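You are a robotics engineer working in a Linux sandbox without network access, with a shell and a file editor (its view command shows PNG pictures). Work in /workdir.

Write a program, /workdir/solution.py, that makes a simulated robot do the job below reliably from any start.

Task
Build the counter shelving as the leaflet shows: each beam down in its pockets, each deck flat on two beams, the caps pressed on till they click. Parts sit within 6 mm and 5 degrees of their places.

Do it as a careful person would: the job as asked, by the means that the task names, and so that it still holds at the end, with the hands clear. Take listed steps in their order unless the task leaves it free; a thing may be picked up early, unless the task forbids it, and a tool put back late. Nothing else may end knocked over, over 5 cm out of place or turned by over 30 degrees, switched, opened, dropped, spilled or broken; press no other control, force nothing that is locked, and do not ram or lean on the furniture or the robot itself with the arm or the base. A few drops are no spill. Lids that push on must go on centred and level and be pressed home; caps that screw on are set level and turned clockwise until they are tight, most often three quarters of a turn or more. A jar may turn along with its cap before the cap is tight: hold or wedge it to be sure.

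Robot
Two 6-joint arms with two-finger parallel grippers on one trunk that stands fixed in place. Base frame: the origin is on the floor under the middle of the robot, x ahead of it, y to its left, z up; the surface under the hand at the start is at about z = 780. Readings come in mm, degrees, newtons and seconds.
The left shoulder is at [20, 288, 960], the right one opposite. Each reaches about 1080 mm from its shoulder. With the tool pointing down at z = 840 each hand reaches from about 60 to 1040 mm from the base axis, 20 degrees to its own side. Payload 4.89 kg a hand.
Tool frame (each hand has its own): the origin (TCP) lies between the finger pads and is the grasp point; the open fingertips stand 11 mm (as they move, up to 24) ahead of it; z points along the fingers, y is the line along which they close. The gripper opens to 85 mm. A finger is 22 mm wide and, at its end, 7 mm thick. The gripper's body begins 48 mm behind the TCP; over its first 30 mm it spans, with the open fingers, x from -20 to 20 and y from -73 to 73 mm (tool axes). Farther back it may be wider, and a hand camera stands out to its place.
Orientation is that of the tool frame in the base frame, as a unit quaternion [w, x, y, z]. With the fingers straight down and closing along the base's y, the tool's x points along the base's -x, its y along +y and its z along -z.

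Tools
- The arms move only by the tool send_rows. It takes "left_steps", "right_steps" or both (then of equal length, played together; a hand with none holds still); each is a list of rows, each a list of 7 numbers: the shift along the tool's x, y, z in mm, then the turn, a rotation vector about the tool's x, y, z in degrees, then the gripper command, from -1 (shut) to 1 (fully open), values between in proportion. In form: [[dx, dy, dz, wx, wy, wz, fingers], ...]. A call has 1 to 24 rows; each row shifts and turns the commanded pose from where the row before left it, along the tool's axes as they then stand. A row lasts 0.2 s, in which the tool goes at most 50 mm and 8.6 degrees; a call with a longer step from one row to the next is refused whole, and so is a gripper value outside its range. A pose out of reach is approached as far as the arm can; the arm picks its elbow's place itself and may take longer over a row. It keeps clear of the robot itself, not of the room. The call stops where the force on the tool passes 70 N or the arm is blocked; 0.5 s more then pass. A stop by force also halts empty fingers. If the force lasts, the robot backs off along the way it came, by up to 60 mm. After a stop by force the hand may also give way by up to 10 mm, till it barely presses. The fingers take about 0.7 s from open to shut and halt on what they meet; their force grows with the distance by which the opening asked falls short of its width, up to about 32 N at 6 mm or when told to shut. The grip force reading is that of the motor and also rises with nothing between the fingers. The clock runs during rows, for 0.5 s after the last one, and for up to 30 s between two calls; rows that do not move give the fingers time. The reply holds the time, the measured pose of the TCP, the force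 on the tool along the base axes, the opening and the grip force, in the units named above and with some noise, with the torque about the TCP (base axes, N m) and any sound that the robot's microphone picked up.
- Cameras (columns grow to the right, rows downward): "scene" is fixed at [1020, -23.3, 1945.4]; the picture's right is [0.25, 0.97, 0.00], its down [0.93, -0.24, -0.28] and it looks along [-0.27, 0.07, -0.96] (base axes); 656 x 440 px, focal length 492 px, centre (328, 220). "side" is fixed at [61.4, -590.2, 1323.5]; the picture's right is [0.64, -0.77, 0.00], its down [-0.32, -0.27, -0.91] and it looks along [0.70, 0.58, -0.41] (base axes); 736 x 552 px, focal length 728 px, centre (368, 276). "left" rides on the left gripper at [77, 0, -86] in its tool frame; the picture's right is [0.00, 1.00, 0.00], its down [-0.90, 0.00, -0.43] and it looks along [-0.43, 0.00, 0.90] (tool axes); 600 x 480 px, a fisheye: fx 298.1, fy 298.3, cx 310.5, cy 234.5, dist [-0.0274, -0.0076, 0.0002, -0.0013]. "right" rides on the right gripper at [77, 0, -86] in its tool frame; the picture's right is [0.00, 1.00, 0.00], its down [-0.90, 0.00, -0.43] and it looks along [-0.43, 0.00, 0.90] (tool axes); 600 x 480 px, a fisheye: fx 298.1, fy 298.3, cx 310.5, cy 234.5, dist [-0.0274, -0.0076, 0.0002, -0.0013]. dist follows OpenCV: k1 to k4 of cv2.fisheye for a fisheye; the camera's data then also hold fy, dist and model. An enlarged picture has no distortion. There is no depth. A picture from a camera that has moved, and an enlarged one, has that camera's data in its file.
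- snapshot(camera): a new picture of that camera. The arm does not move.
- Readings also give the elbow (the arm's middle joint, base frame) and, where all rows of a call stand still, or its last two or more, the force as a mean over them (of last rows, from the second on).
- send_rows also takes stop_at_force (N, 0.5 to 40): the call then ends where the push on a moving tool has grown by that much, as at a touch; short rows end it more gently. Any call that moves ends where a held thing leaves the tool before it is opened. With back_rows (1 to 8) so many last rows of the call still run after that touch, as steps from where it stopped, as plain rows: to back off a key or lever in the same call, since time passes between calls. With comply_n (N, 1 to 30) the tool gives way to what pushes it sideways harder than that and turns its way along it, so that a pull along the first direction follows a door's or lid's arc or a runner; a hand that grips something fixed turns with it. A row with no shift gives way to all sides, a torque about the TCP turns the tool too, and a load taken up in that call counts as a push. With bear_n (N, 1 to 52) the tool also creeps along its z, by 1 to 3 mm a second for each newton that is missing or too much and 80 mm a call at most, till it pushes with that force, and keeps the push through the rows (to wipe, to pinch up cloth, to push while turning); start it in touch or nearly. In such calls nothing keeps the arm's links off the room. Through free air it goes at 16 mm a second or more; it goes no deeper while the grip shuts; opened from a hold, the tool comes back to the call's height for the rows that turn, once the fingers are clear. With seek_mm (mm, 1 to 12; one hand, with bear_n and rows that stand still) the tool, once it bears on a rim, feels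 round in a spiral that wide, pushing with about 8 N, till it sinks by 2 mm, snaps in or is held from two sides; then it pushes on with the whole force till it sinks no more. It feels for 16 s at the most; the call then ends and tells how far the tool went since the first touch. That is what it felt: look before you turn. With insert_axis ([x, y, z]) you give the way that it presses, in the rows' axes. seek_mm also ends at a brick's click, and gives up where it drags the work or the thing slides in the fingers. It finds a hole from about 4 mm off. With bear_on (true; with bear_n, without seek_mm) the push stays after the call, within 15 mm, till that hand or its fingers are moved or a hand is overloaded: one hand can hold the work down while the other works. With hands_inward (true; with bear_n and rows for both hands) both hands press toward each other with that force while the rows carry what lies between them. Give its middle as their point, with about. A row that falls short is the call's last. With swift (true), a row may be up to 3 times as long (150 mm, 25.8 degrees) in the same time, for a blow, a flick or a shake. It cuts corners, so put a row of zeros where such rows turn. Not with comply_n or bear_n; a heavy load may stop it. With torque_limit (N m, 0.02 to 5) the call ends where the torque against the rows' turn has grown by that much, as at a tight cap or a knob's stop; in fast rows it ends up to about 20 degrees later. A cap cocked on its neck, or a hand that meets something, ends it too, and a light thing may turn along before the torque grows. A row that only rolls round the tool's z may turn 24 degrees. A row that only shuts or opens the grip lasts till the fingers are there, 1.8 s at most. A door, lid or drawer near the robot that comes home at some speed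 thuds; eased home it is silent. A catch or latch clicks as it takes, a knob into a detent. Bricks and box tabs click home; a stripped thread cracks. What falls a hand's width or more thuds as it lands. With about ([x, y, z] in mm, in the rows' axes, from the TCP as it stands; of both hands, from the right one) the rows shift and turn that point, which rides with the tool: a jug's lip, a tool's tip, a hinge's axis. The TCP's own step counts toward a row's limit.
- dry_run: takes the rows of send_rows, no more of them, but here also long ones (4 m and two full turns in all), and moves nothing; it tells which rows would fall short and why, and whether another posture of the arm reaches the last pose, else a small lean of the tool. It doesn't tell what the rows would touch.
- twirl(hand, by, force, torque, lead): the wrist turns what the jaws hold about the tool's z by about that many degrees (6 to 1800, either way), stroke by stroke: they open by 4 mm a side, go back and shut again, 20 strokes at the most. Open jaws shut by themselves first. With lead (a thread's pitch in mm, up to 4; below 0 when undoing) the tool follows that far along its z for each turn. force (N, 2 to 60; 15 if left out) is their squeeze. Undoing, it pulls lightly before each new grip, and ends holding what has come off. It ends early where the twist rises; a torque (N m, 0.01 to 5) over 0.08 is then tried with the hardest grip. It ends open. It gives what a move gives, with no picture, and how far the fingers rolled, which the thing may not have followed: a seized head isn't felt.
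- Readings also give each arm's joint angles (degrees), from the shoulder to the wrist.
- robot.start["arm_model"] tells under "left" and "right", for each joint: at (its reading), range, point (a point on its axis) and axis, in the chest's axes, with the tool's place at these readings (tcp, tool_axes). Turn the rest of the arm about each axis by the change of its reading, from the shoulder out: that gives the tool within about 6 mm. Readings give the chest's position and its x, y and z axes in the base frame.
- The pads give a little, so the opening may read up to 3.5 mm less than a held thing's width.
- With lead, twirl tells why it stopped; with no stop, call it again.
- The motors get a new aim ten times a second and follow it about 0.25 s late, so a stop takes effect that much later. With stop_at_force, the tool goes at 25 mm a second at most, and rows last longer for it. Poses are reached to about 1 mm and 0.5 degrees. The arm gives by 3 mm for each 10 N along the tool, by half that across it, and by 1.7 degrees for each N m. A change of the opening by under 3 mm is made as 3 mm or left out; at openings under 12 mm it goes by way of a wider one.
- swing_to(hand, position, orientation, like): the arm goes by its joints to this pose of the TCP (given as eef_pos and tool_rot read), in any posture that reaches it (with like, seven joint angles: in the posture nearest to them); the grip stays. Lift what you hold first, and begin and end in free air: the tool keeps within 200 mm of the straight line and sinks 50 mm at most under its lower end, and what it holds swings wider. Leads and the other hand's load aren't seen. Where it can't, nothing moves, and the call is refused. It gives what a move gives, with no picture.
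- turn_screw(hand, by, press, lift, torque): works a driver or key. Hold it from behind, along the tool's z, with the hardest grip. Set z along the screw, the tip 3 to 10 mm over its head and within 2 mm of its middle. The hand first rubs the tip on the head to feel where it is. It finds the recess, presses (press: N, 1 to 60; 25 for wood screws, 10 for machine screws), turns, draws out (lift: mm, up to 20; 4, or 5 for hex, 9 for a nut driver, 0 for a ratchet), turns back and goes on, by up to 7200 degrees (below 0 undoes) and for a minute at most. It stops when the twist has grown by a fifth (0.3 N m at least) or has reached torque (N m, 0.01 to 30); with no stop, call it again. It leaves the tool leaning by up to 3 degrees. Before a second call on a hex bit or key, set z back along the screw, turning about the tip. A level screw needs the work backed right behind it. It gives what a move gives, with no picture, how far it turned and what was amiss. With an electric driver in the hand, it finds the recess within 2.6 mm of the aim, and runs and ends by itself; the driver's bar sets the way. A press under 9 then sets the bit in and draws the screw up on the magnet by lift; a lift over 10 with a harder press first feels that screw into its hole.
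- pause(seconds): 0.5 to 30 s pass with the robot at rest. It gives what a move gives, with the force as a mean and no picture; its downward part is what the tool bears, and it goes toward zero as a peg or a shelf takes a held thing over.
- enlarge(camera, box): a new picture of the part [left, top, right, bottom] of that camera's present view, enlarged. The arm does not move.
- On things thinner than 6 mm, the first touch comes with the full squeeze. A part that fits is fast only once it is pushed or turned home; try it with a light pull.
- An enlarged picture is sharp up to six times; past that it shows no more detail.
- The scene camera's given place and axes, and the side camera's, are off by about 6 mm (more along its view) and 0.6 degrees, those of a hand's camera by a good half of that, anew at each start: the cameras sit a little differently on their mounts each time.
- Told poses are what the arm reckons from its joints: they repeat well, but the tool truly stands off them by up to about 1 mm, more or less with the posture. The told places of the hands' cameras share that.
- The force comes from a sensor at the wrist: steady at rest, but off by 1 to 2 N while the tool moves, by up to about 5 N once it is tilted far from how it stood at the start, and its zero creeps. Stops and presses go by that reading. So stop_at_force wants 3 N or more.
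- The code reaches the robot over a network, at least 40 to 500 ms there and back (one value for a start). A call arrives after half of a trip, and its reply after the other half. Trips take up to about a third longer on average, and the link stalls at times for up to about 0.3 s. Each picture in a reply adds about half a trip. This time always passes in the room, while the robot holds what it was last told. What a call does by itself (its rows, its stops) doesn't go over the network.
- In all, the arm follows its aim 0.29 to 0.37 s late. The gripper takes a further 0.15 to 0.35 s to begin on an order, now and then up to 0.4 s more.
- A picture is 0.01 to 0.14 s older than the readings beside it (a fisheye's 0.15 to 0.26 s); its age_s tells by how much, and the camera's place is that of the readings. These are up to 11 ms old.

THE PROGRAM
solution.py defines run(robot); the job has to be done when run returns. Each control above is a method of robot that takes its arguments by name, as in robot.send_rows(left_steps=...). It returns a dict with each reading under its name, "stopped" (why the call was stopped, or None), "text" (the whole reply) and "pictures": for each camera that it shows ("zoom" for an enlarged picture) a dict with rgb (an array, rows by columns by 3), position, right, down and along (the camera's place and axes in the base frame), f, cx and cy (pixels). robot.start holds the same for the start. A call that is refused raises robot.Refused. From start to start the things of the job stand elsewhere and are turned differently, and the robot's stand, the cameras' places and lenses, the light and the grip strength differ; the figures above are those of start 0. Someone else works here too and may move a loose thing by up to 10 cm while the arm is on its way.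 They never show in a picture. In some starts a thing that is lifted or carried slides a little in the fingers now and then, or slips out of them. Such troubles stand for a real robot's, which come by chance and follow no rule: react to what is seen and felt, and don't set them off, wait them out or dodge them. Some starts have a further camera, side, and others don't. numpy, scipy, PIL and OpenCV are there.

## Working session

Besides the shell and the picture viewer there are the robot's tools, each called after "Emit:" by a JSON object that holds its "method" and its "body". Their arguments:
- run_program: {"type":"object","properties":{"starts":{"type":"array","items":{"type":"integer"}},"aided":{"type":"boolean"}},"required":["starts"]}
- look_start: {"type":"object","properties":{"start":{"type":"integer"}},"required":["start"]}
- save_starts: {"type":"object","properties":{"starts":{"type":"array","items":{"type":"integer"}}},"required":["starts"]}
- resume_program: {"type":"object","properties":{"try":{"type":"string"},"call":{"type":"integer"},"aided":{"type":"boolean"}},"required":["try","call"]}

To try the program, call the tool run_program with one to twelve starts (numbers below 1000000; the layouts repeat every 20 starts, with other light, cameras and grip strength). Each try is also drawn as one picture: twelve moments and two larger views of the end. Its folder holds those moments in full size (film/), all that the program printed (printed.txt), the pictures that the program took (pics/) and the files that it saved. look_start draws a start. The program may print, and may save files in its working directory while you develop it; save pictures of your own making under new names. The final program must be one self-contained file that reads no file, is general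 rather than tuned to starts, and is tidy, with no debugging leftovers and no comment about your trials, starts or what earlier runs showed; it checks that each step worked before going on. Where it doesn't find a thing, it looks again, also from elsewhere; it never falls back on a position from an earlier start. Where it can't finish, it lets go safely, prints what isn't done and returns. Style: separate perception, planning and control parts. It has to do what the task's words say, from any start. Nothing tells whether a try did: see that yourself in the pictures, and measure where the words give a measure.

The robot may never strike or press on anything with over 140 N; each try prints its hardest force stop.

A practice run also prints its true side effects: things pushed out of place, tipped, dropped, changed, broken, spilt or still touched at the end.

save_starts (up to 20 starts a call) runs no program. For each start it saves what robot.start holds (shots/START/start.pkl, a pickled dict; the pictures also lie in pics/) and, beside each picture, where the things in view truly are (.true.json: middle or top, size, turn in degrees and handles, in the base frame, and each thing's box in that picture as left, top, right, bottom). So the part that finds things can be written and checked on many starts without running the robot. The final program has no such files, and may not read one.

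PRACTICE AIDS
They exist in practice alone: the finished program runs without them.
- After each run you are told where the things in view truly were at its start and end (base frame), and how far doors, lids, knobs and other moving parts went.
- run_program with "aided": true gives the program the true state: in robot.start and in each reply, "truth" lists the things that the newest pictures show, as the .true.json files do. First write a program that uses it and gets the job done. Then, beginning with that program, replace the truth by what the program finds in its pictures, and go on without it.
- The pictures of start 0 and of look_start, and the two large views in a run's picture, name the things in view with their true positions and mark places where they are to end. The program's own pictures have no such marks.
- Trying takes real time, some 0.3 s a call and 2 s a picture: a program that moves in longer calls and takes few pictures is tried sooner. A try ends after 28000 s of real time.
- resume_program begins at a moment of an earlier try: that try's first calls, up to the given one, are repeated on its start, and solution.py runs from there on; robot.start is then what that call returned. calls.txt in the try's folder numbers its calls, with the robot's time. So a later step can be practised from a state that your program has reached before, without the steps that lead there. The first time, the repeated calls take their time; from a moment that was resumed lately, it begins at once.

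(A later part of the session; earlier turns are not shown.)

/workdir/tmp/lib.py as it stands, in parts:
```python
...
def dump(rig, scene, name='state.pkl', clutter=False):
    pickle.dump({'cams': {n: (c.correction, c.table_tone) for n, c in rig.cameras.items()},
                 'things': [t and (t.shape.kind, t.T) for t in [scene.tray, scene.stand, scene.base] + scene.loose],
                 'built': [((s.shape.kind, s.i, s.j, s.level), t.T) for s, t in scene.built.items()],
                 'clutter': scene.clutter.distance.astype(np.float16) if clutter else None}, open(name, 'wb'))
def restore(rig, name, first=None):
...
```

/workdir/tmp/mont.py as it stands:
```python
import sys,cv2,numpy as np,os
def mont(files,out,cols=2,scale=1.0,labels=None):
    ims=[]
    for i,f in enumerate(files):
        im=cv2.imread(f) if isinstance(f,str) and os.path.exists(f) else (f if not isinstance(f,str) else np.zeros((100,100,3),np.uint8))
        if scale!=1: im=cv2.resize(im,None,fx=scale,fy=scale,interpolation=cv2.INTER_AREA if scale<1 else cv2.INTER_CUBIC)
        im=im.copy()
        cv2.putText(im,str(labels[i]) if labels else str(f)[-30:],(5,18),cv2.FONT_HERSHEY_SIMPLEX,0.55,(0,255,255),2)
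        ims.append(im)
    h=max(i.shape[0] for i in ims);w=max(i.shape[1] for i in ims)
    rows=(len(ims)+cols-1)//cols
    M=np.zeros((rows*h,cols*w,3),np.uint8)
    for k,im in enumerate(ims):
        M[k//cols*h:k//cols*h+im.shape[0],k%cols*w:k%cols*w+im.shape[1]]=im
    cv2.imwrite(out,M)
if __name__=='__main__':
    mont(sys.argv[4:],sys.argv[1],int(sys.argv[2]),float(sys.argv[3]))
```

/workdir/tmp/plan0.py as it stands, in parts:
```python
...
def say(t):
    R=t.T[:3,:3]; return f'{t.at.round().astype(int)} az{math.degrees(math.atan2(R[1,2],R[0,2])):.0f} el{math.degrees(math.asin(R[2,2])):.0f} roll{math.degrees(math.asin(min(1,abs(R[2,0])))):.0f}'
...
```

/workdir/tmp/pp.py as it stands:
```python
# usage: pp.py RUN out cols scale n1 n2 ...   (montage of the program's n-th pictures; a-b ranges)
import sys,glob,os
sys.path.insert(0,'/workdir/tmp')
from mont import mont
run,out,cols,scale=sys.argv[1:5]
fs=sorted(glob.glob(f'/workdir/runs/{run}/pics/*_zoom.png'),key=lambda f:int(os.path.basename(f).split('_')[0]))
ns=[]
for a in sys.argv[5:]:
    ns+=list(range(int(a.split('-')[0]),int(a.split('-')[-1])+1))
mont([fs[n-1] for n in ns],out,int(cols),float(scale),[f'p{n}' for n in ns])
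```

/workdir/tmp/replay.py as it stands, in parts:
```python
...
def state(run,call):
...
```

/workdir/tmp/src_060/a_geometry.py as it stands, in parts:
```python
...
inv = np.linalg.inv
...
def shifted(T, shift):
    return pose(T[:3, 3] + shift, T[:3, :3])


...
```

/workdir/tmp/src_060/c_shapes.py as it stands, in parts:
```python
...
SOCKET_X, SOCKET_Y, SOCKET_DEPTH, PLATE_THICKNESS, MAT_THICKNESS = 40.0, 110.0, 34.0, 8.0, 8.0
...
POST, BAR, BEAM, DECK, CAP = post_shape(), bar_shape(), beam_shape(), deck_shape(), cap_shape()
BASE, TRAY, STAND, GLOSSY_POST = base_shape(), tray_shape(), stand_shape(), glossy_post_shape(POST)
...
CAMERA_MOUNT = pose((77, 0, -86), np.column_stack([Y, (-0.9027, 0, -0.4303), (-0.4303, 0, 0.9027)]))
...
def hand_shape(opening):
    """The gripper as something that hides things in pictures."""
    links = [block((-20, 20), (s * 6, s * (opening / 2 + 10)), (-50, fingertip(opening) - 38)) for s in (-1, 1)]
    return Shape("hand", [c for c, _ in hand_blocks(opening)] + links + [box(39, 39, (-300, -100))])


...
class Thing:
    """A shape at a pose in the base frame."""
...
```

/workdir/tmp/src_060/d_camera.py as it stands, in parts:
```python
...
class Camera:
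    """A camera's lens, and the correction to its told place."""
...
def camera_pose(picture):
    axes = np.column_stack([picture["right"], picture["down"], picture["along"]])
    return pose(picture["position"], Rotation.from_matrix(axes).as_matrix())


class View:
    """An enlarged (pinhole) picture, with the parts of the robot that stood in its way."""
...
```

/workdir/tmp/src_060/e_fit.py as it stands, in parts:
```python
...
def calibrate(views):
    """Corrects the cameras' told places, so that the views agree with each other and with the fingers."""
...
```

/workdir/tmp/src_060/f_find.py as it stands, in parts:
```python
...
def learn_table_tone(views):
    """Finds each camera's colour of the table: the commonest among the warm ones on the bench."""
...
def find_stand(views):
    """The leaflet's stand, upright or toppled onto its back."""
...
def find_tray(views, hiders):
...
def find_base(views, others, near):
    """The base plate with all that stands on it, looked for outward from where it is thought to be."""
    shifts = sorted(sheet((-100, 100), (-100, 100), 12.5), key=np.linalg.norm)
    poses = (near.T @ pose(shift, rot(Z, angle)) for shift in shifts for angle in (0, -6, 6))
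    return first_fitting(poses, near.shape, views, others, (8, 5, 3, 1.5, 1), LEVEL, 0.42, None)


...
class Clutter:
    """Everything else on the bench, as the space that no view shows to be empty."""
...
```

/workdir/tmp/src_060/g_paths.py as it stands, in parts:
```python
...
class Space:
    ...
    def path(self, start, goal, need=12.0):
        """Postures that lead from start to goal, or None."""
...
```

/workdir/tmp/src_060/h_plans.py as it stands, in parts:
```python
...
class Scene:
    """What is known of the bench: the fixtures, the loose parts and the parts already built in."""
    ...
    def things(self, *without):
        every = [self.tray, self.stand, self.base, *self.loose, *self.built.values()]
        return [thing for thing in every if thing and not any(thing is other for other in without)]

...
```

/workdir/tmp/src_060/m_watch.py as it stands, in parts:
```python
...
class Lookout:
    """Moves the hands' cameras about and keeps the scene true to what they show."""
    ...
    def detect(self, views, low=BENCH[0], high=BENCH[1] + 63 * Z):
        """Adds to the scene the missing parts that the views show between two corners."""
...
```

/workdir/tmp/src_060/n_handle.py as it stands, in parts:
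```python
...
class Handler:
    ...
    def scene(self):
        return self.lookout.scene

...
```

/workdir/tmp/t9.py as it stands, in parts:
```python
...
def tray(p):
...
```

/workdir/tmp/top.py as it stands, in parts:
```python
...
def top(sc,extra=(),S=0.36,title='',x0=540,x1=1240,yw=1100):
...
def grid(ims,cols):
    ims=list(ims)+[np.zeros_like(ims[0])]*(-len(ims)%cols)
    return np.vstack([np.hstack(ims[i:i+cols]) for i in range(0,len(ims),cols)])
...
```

```bash
cd /workdir; cat runs/061_start305/pics/006_zoom.json; echo; cat tmp/plan0.py | head -50; sed -n 1,75p src/d_camera.py; cat tmp/top.py
```

```text
{"position": [611.1, 106.3, 1179.3], "right": [0.7755, 0.6135, -0.1492], "down": [0.4781, -0.4161, 0.7735], "along": [0.4124, -0.6712, -0.616], "f": 300.9, "cx": 301.1, "cy": 414.9, "age_s": 0.228}
from data import *
from t13 import SH
START=pickle.load(open('/workdir/shots/0/start.pkl','rb'))
class A:
    def __init__(s,side):
        s.side=side; s.kinematics=Kinematics(side,START); s.shoulder=s.kinematics.base*s.kinematics.flip
    def parked(s):
        T=pose((400,-450*s.kinematics.flip[1],1150),np.diag([-1.,1,-1])); q=next(q for q in s.kinematics.inverse(T) if q[4]>14)
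        limbs,wrist=link_spheres(s.kinematics.chain(q)[1])
        return np.vstack([limbs+LIMB_BERTH,wrist,moved(T,hand_spheres(85))[::4]])
ARMS=[A('right'),A('left')]
ARMS[0].parked_other,ARMS[1].parked_other=ARMS[1].parked(),ARMS[0].parked()
def scene_of(k):
    f=f'cal/c{k}.pkl'
    W=[Thing(SH[a],T,s) for a,T,s in pickle.load(open(f'cal/w{k}.pkl','rb'))]
    W=[t for t in W if t.at[0]>560]
    if not os.path.exists(f):
        views,truth,cams=load(k); learn_table_tone(views); pickle.dump((Clutter(views,W,W[1]),truth),open(f,'wb'))
    sc=Scene(W[1],W[0],W[2]); sc.loose=W[3:]; sc.clutter,truth=pickle.load(open(f,'rb'))
    for x in truth:
        if 'ving post' in x['name'] and min(np.linalg.norm(t.at-x['centre']) for t in sc.loose)>20:
            sc.loose.append(Thing(POST,pose(x['centre'],rot(Z,x['yaw']+90)@LYING_POST)))
    sc.clutter.taken=sc.clutter.distance<0; sc.clutter.leave_out(sc.things())
    return sc
def say(t):
    R=t.T[:3,:3]; return f'{t.at.round().astype(int)} az{math.degrees(math.atan2(R[1,2],R[0,2])):.0f} el{math.degrees(math.asin(R[2,2])):.0f} roll{math.degrees(math.asin(min(1,abs(R[2,0])))):.0f}'
def job(k):
    sc=scene_of(k); msg=f'== {k} stand pitch {turn_of(sc.stand.T[:3,:3])[1]:.0f} y{sc.stand.at[1]:.0f}\n'; slots=leaflet()[0]
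    while slots:
        opts=[]; t0=time.time()
        for p in [t for t in sc.loose if t.shape is POST]:
            pl=Planner(sc,p); d=pl.direct(pl.picks(ARMS,grasps_of(POST)),slots)
            if d: opts.append(d)
        if not opts: break
        pick,pc=min(opts,key=lambda d:d[0].cost+d[1].cost); g=pick.grasp
        msg+=f'  {say(pick.part)} {pick.arm.side} w{g.width} z{g.spot[2]:.0f} tilt{math.degrees(math.asin(-g.T[2,2])):.0f} -> {pc.slot} cost {pick.cost:.0f}+{pc.cost:.0f} lifts{len(pick.lifts)} {time.time()-t0:.0f}s\n'
        sc.loose.remove(pick.part); slots.remove(pc.slot); sc.built[pc.slot]=Thing(POST,pc.poses[-1])
    for p in [t for t in sc.loose if t.shape is POST]:
        t0=time.time(); pl=Planner(sc,p); a=pl.picks(ARMS,grasps_of(POST)); b=pl.picks(ARMS,skew_grasps_of(POST))
        msg+=f'  LEFT {say(p)} picks {len(a)} ok {sum(pl.complete(x) for x in a[:8])} skew {len(b)} ok {sum(pl.complete(x) for x in b[:8])} {time.time()-t0:.0f}s\n'
    return msg
if __name__=='__main__':
    from multiprocessing import Pool
    cv2.setNumThreads(1); t0=time.time(); print([len(grasps_of(s)) for s in(POST,BEAM,DECK,CAP)],len(skew_grasps_of(POST)),time.time()-t0)
    for m in Pool(2).imap(job,[int(a) for a in sys.argv[1:]] or [k for k in KS if k!=14]): print(m,end='',flush=True)


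# ---------------------------------------------------------------- perception: pictures

class Camera:
    """A camera's lens, and the correction to its told place."""

    def __init__(self, picture):
        self.f = np.array([picture["f"], picture.get("fy", picture["f"])])
        self.centre = np.array([picture["cx"], picture["cy"]])
        self.dist = picture["dist"] if picture.get("model") == "fisheye" else None
        self.size = np.array(picture["rgb"].shape[1::-1])
        self.correction = np.eye(4)
        self.table_tone = None

    def pixels(self, points):
        """Where points in the camera's frame fall in its plain picture."""
        if self.dist is None:
            return self.centre + self.f * points[:, :2] / np.maximum(points[:, 2:], 1e-3)
        off = np.maximum(np.linalg.norm(points[:, :2], axis=1), 1e-9)
        angle = np.minimum(np.arctan2(off, points[:, 2]), 1.2)
        bent = angle * (1 + sum(k * angle ** (2 * i + 2) for i, k in enumerate(self.dist)))
        return self.centre + self.f * points[:, :2] * (bent / off)[:, None]

    def crop(self, points, least=100):
        """The box to enlarge so as to show these points, or None if they are out of view."""
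        uv = self.pixels(points)
        uv = uv[(np.linalg.norm(uv - self.centre, axis=1) < 260) & (uv[:, 1] < 410)]
        if len(uv) < 0.2 * len(points):
            return None
        low, high = np.clip(uv.min(0) - 6, 0, self.size), np.clip(uv.max(0) + 6, 0, self.size)
        half = np.maximum(high - low, least) / 2
        middle = np.clip((low + high) / 2, half, self.size - half)
        return [int(v) for v in (*(middle - half), *(middle + half))]


def camera_pose(picture):
    axes = np.column_stack([picture["right"], picture["down"], picture["along"]])
    return pose(picture["position"], Rotation.from_matrix(axes).as_matrix())


class View:
    """An enlarged (pinhole) picture, with the parts of the robot that stood in its way."""

    def __init__(self, picture, camera, blockers=(), opening=None):
        self.rgb, self.camera, self.blockers, self.opening = picture["rgb"], camera, list(blockers), opening
        self.f, self.centre = picture["f"], np.array([picture["cx"], picture["cy"]]) - 0.5
        self.told, self.registration = camera_pose(picture), np.eye(4)
        self.size = np.array(self.rgb.shape[1::-1])
        self.layers = {}

    @property
    def T(self):
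        return self.registration @ self.told @ self.camera.correction

    @property
    def eye(self):
        return self.T[:3, 3]

    def blurred(self, blur):
        if blur not in self.layers:
            self.layers[blur] = cv2.GaussianBlur(self.rgb.astype(np.float32), (0, 0), blur) + 10
        return self.layers[blur]

    def project(self, points):
        """Pixels and depths of points in the base frame."""
        local = apply(inv(self.T), points)
        depth = np.maximum(local[..., 2], 1e-3)
        return self.centre + self.f * local[..., :2] / depth[..., None], depth

    def contains(self, uv, border=3):
        return np.all((uv >= border) & (uv < self.size - border), axis=-1)

    def local_rays(self, uv):
        rays = np.column_stack([(np.asarray(uv) - self.centre) / self.f, np.ones(len(uv))])
from plan0 import *
COL={'hand':(0,0,0),'post':(40,40,40),'beam':(160,140,0),'deck':(90,160,160),'cap':(0,90,255),'base':(170,130,130),'tray':(190,205,190),'stand':(255,120,200)}
def top(sc,extra=(),S=0.36,title='',x0=540,x1=1240,yw=1100):
    yc=sc.tray.at[1]; im=np.full((int((x1-x0)*S),int(yw*S),3),245,np.uint8)
    def px(P): P=np.atleast_2d(P); return (np.c_[(yc+yw/2-P[:,1])*S,(x1-P[:,0])*S]*16).round().astype(np.int32)
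    occ=np.argwhere(sc.clutter.distance[:,:,:6].min(2)<=0)*8+Clutter.LOW[:2]
    for p in px(occ)//16: cv2.rectangle(im,tuple(p-1),tuple(p+1),(190,190,220),-1)
    for t in [sc.tray,sc.base]+sorted(sc.loose+list(sc.built.values()),key=lambda t:t.at[2])+[sc.stand]+list(extra):
        for n,s in enumerate(t.shape.solids):
            h=cv2.convexHull(px(apply(t.T,s))); c=COL[t.shape.kind]
            if t.shape is STAND: cv2.polylines(im,[h],True,c if n<2 else (255,0,0),1,cv2.LINE_AA,4)
            elif any(t is e for e in extra): cv2.polylines(im,[h],True,(0,0,255),1,cv2.LINE_AA,4)
            else: cv2.fillConvexPoly(im,h,c if t.shape is not TRAY or n<3 else (90,150,210),cv2.LINE_AA,4)
        if t.shape is POST: cv2.circle(im,tuple(px(apply(t.T,(0,0,-118)))[0]),40,(0,220,0),-1,cv2.LINE_AA,4)
    for y in(-420,420): cv2.circle(im,tuple(px([60,y,0])[0]),int(923*S*16),(0,170,0),1,cv2.LINE_AA,4)
    cv2.putText(im,title,(3,14),0,.5,(0,0,255),1); cv2.rectangle(im,(0,0),(im.shape[1]-1,im.shape[0]-1),(0,0,0),1)
    return im,px
def grid(ims,cols):
    ims=list(ims)+[np.zeros_like(ims[0])]*(-len(ims)%cols)
    return np.vstack([np.hstack(ims[i:i+cols]) for i in range(0,len(ims),cols)])
if __name__=='__main__':
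    cv2.imwrite('m1.png',grid([top(scene_of(k),title=str(k))[0] for k in KS if k!=14],4))
```

```bash
cd /workdir/tmp; export OMP_NUM_THREADS=1; cat > tidyv.py <<'EOF'
"""Replays the survey of a run of the tidy build from its pictures alone."""
from replay import *
from top import top,grid
def tviews(run,cams,ns,side=None,w=85):
    fs=sorted(glob.glob(f'/workdir/runs/{run}/pics/*_zoom.png'),key=lambda f:int(os.path.basename(f).split('_')[0])); out=[]
    for n in ns:
        p=pic(fs[n-1]); T=camera_pose(p)@inv(CAMERA_MOUNT)
        out.append(View(p,cams[side or ('right' if (n-1)%16<8 else 'left')],[Thing(hand_shape(w),T)],85.2))
    return out
def tsurvey(run):
    f=f'/workdir/tmp/cal/s_{run}.pkl'
    cams={n:Camera(pic(f'/workdir/runs/{run}/pics/000_{n}.png')) for n in('right','left')}
    class R: pass
    rig=R(); rig.cameras=cams; rig.loads=lambda:[]
    if not os.path.exists(f):
        views=tviews(run,cams,range(1,17)); calibrate(views); learn_table_tone(views)
        stand=find_stand(views); tray=find_tray(views,[stand]); base=find_base(views,[stand],Thing(BASE,shifted(tray.T,PLATE_THICKNESS*Z)))
        lo=Lookout(rig); lo.scene=Scene(tray,stand,base); lo.detect(views); lo.scene.clutter=Clutter(views,lo.scene.things(),tray)
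        dump(rig,lo.scene,f,True)
    return restore(rig,f),cams
EOF
cat > y1.py <<'EOF'
from tidyv import *
run='061_start305'
sc,cams=tsurvey(run)
for p in sc.loose:
    if p.shape is POST: print(say(p),vec(p.T))
s2,_=state('056_start225',228)
ims=[top(sc,S=.7,title='305')[0],top(s2,S=.7,title='225')[0]]
cv2.imwrite('m.png',grid(ims,2))
fs=sorted(glob.glob(f'/workdir/runs/{run}/pics/*_zoom.png')); print([(i+1,os.path.basename(f)[:3]) for i,f in enumerate(fs)][54:100])
EOF
python3 y1.py; cd ..; python3 tmp/pp.py 061_start305 tmp/m2.png 4 0.7 57 58 74 75 76 77 93 94
```

```text
[ 855 -207  913] az-77 el90 roll0 [ 855.22 -207.39  912.94    0.16   -0.19  126.39]
[ 972 -382  786] az-82 el-0 roll1 [ 972.2  -381.61  786.44   -9.83  123.79 -123.26]
[ 978 -168  789] az-61 el-1 roll2 [ 977.61 -168.11  789.32   88.44   24.16   20.99]
[(55, '165'), (56, '171'), (57, '173'), (58, '177'), (59, '278'), (60, '280'), (61, '282'), (62, '284'), (63, '286'), (64, '288'), (65, '291'), (66, '293'), (67, '296'), (68, '298'), (69, '300'), (70, '302'), (71, '304'), (72, '306'), (73, '308'), (74, '312'), (75, '314'), (76, '317'), (77, '322'), (78, '327'), (79, '328'), (80, '331'), (81, '332'), (82, '333'), (83, '336'), (84, '337'), (85, '339'), (86, '340'), (87, '345'), (88, '346'), (89, '350'), (90, '353'), (91, '356'), (92, '358'), (93, '360'), (94, '362'), (95, '364'), (96, '366'), (97, '368'), (98, '370'), (99, '373'), (100, '376')]
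```

View /workdir/tmp/m.png

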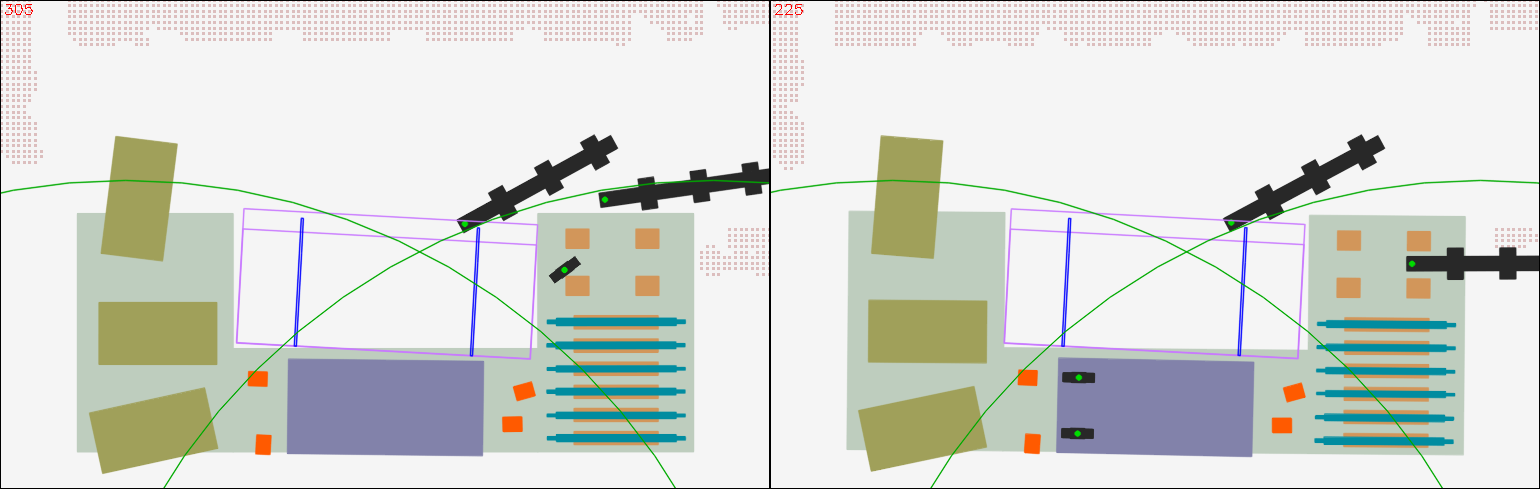

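View /workdir/tmp/m2.png

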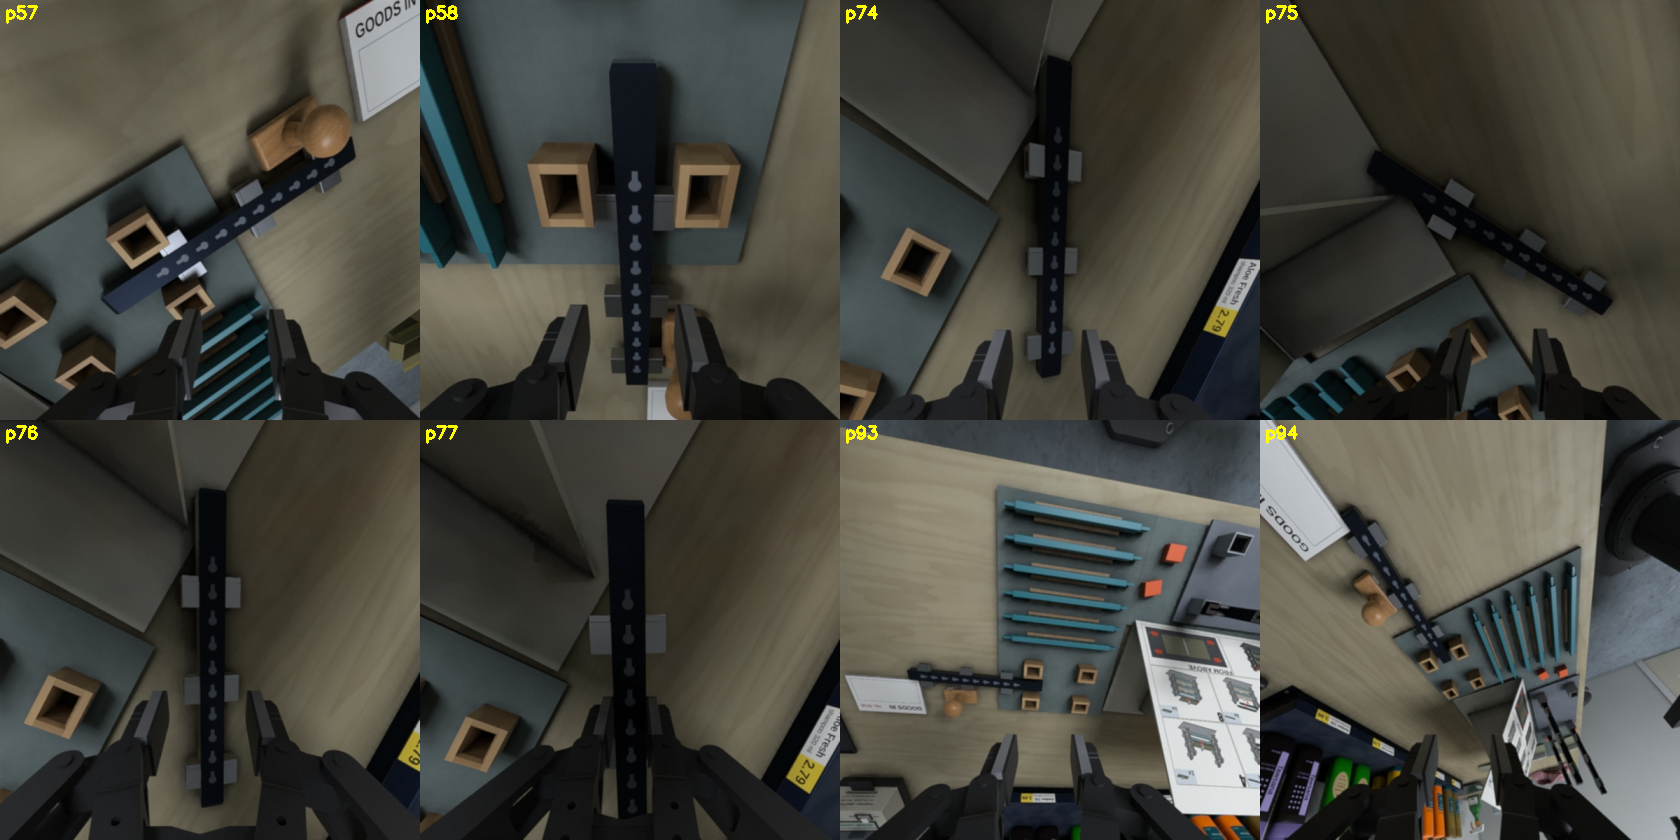

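```bash
cd /workdir; ls; wc -l src/*.py; cmp solution.py tmp/solution_061.py && echo same
```

```text
__pycache__
pics
runs
shots
solution.py
src
start0
tmp
    73 src/a_geometry.py
    66 src/b_kinematics.py
   358 src/c_shapes.py
   114 src/d_camera.py
   186 src/e_fit.py
   411 src/f_find.py
   166 src/g_paths.py
   458 src/h_plans.py
   345 src/h_shifts.py
    77 src/i_views.py
   216 src/k_arm.py
   322 src/m_watch.py
   323 src/n_handle.py
   198 src/p_job.py
  3313 total
same
```

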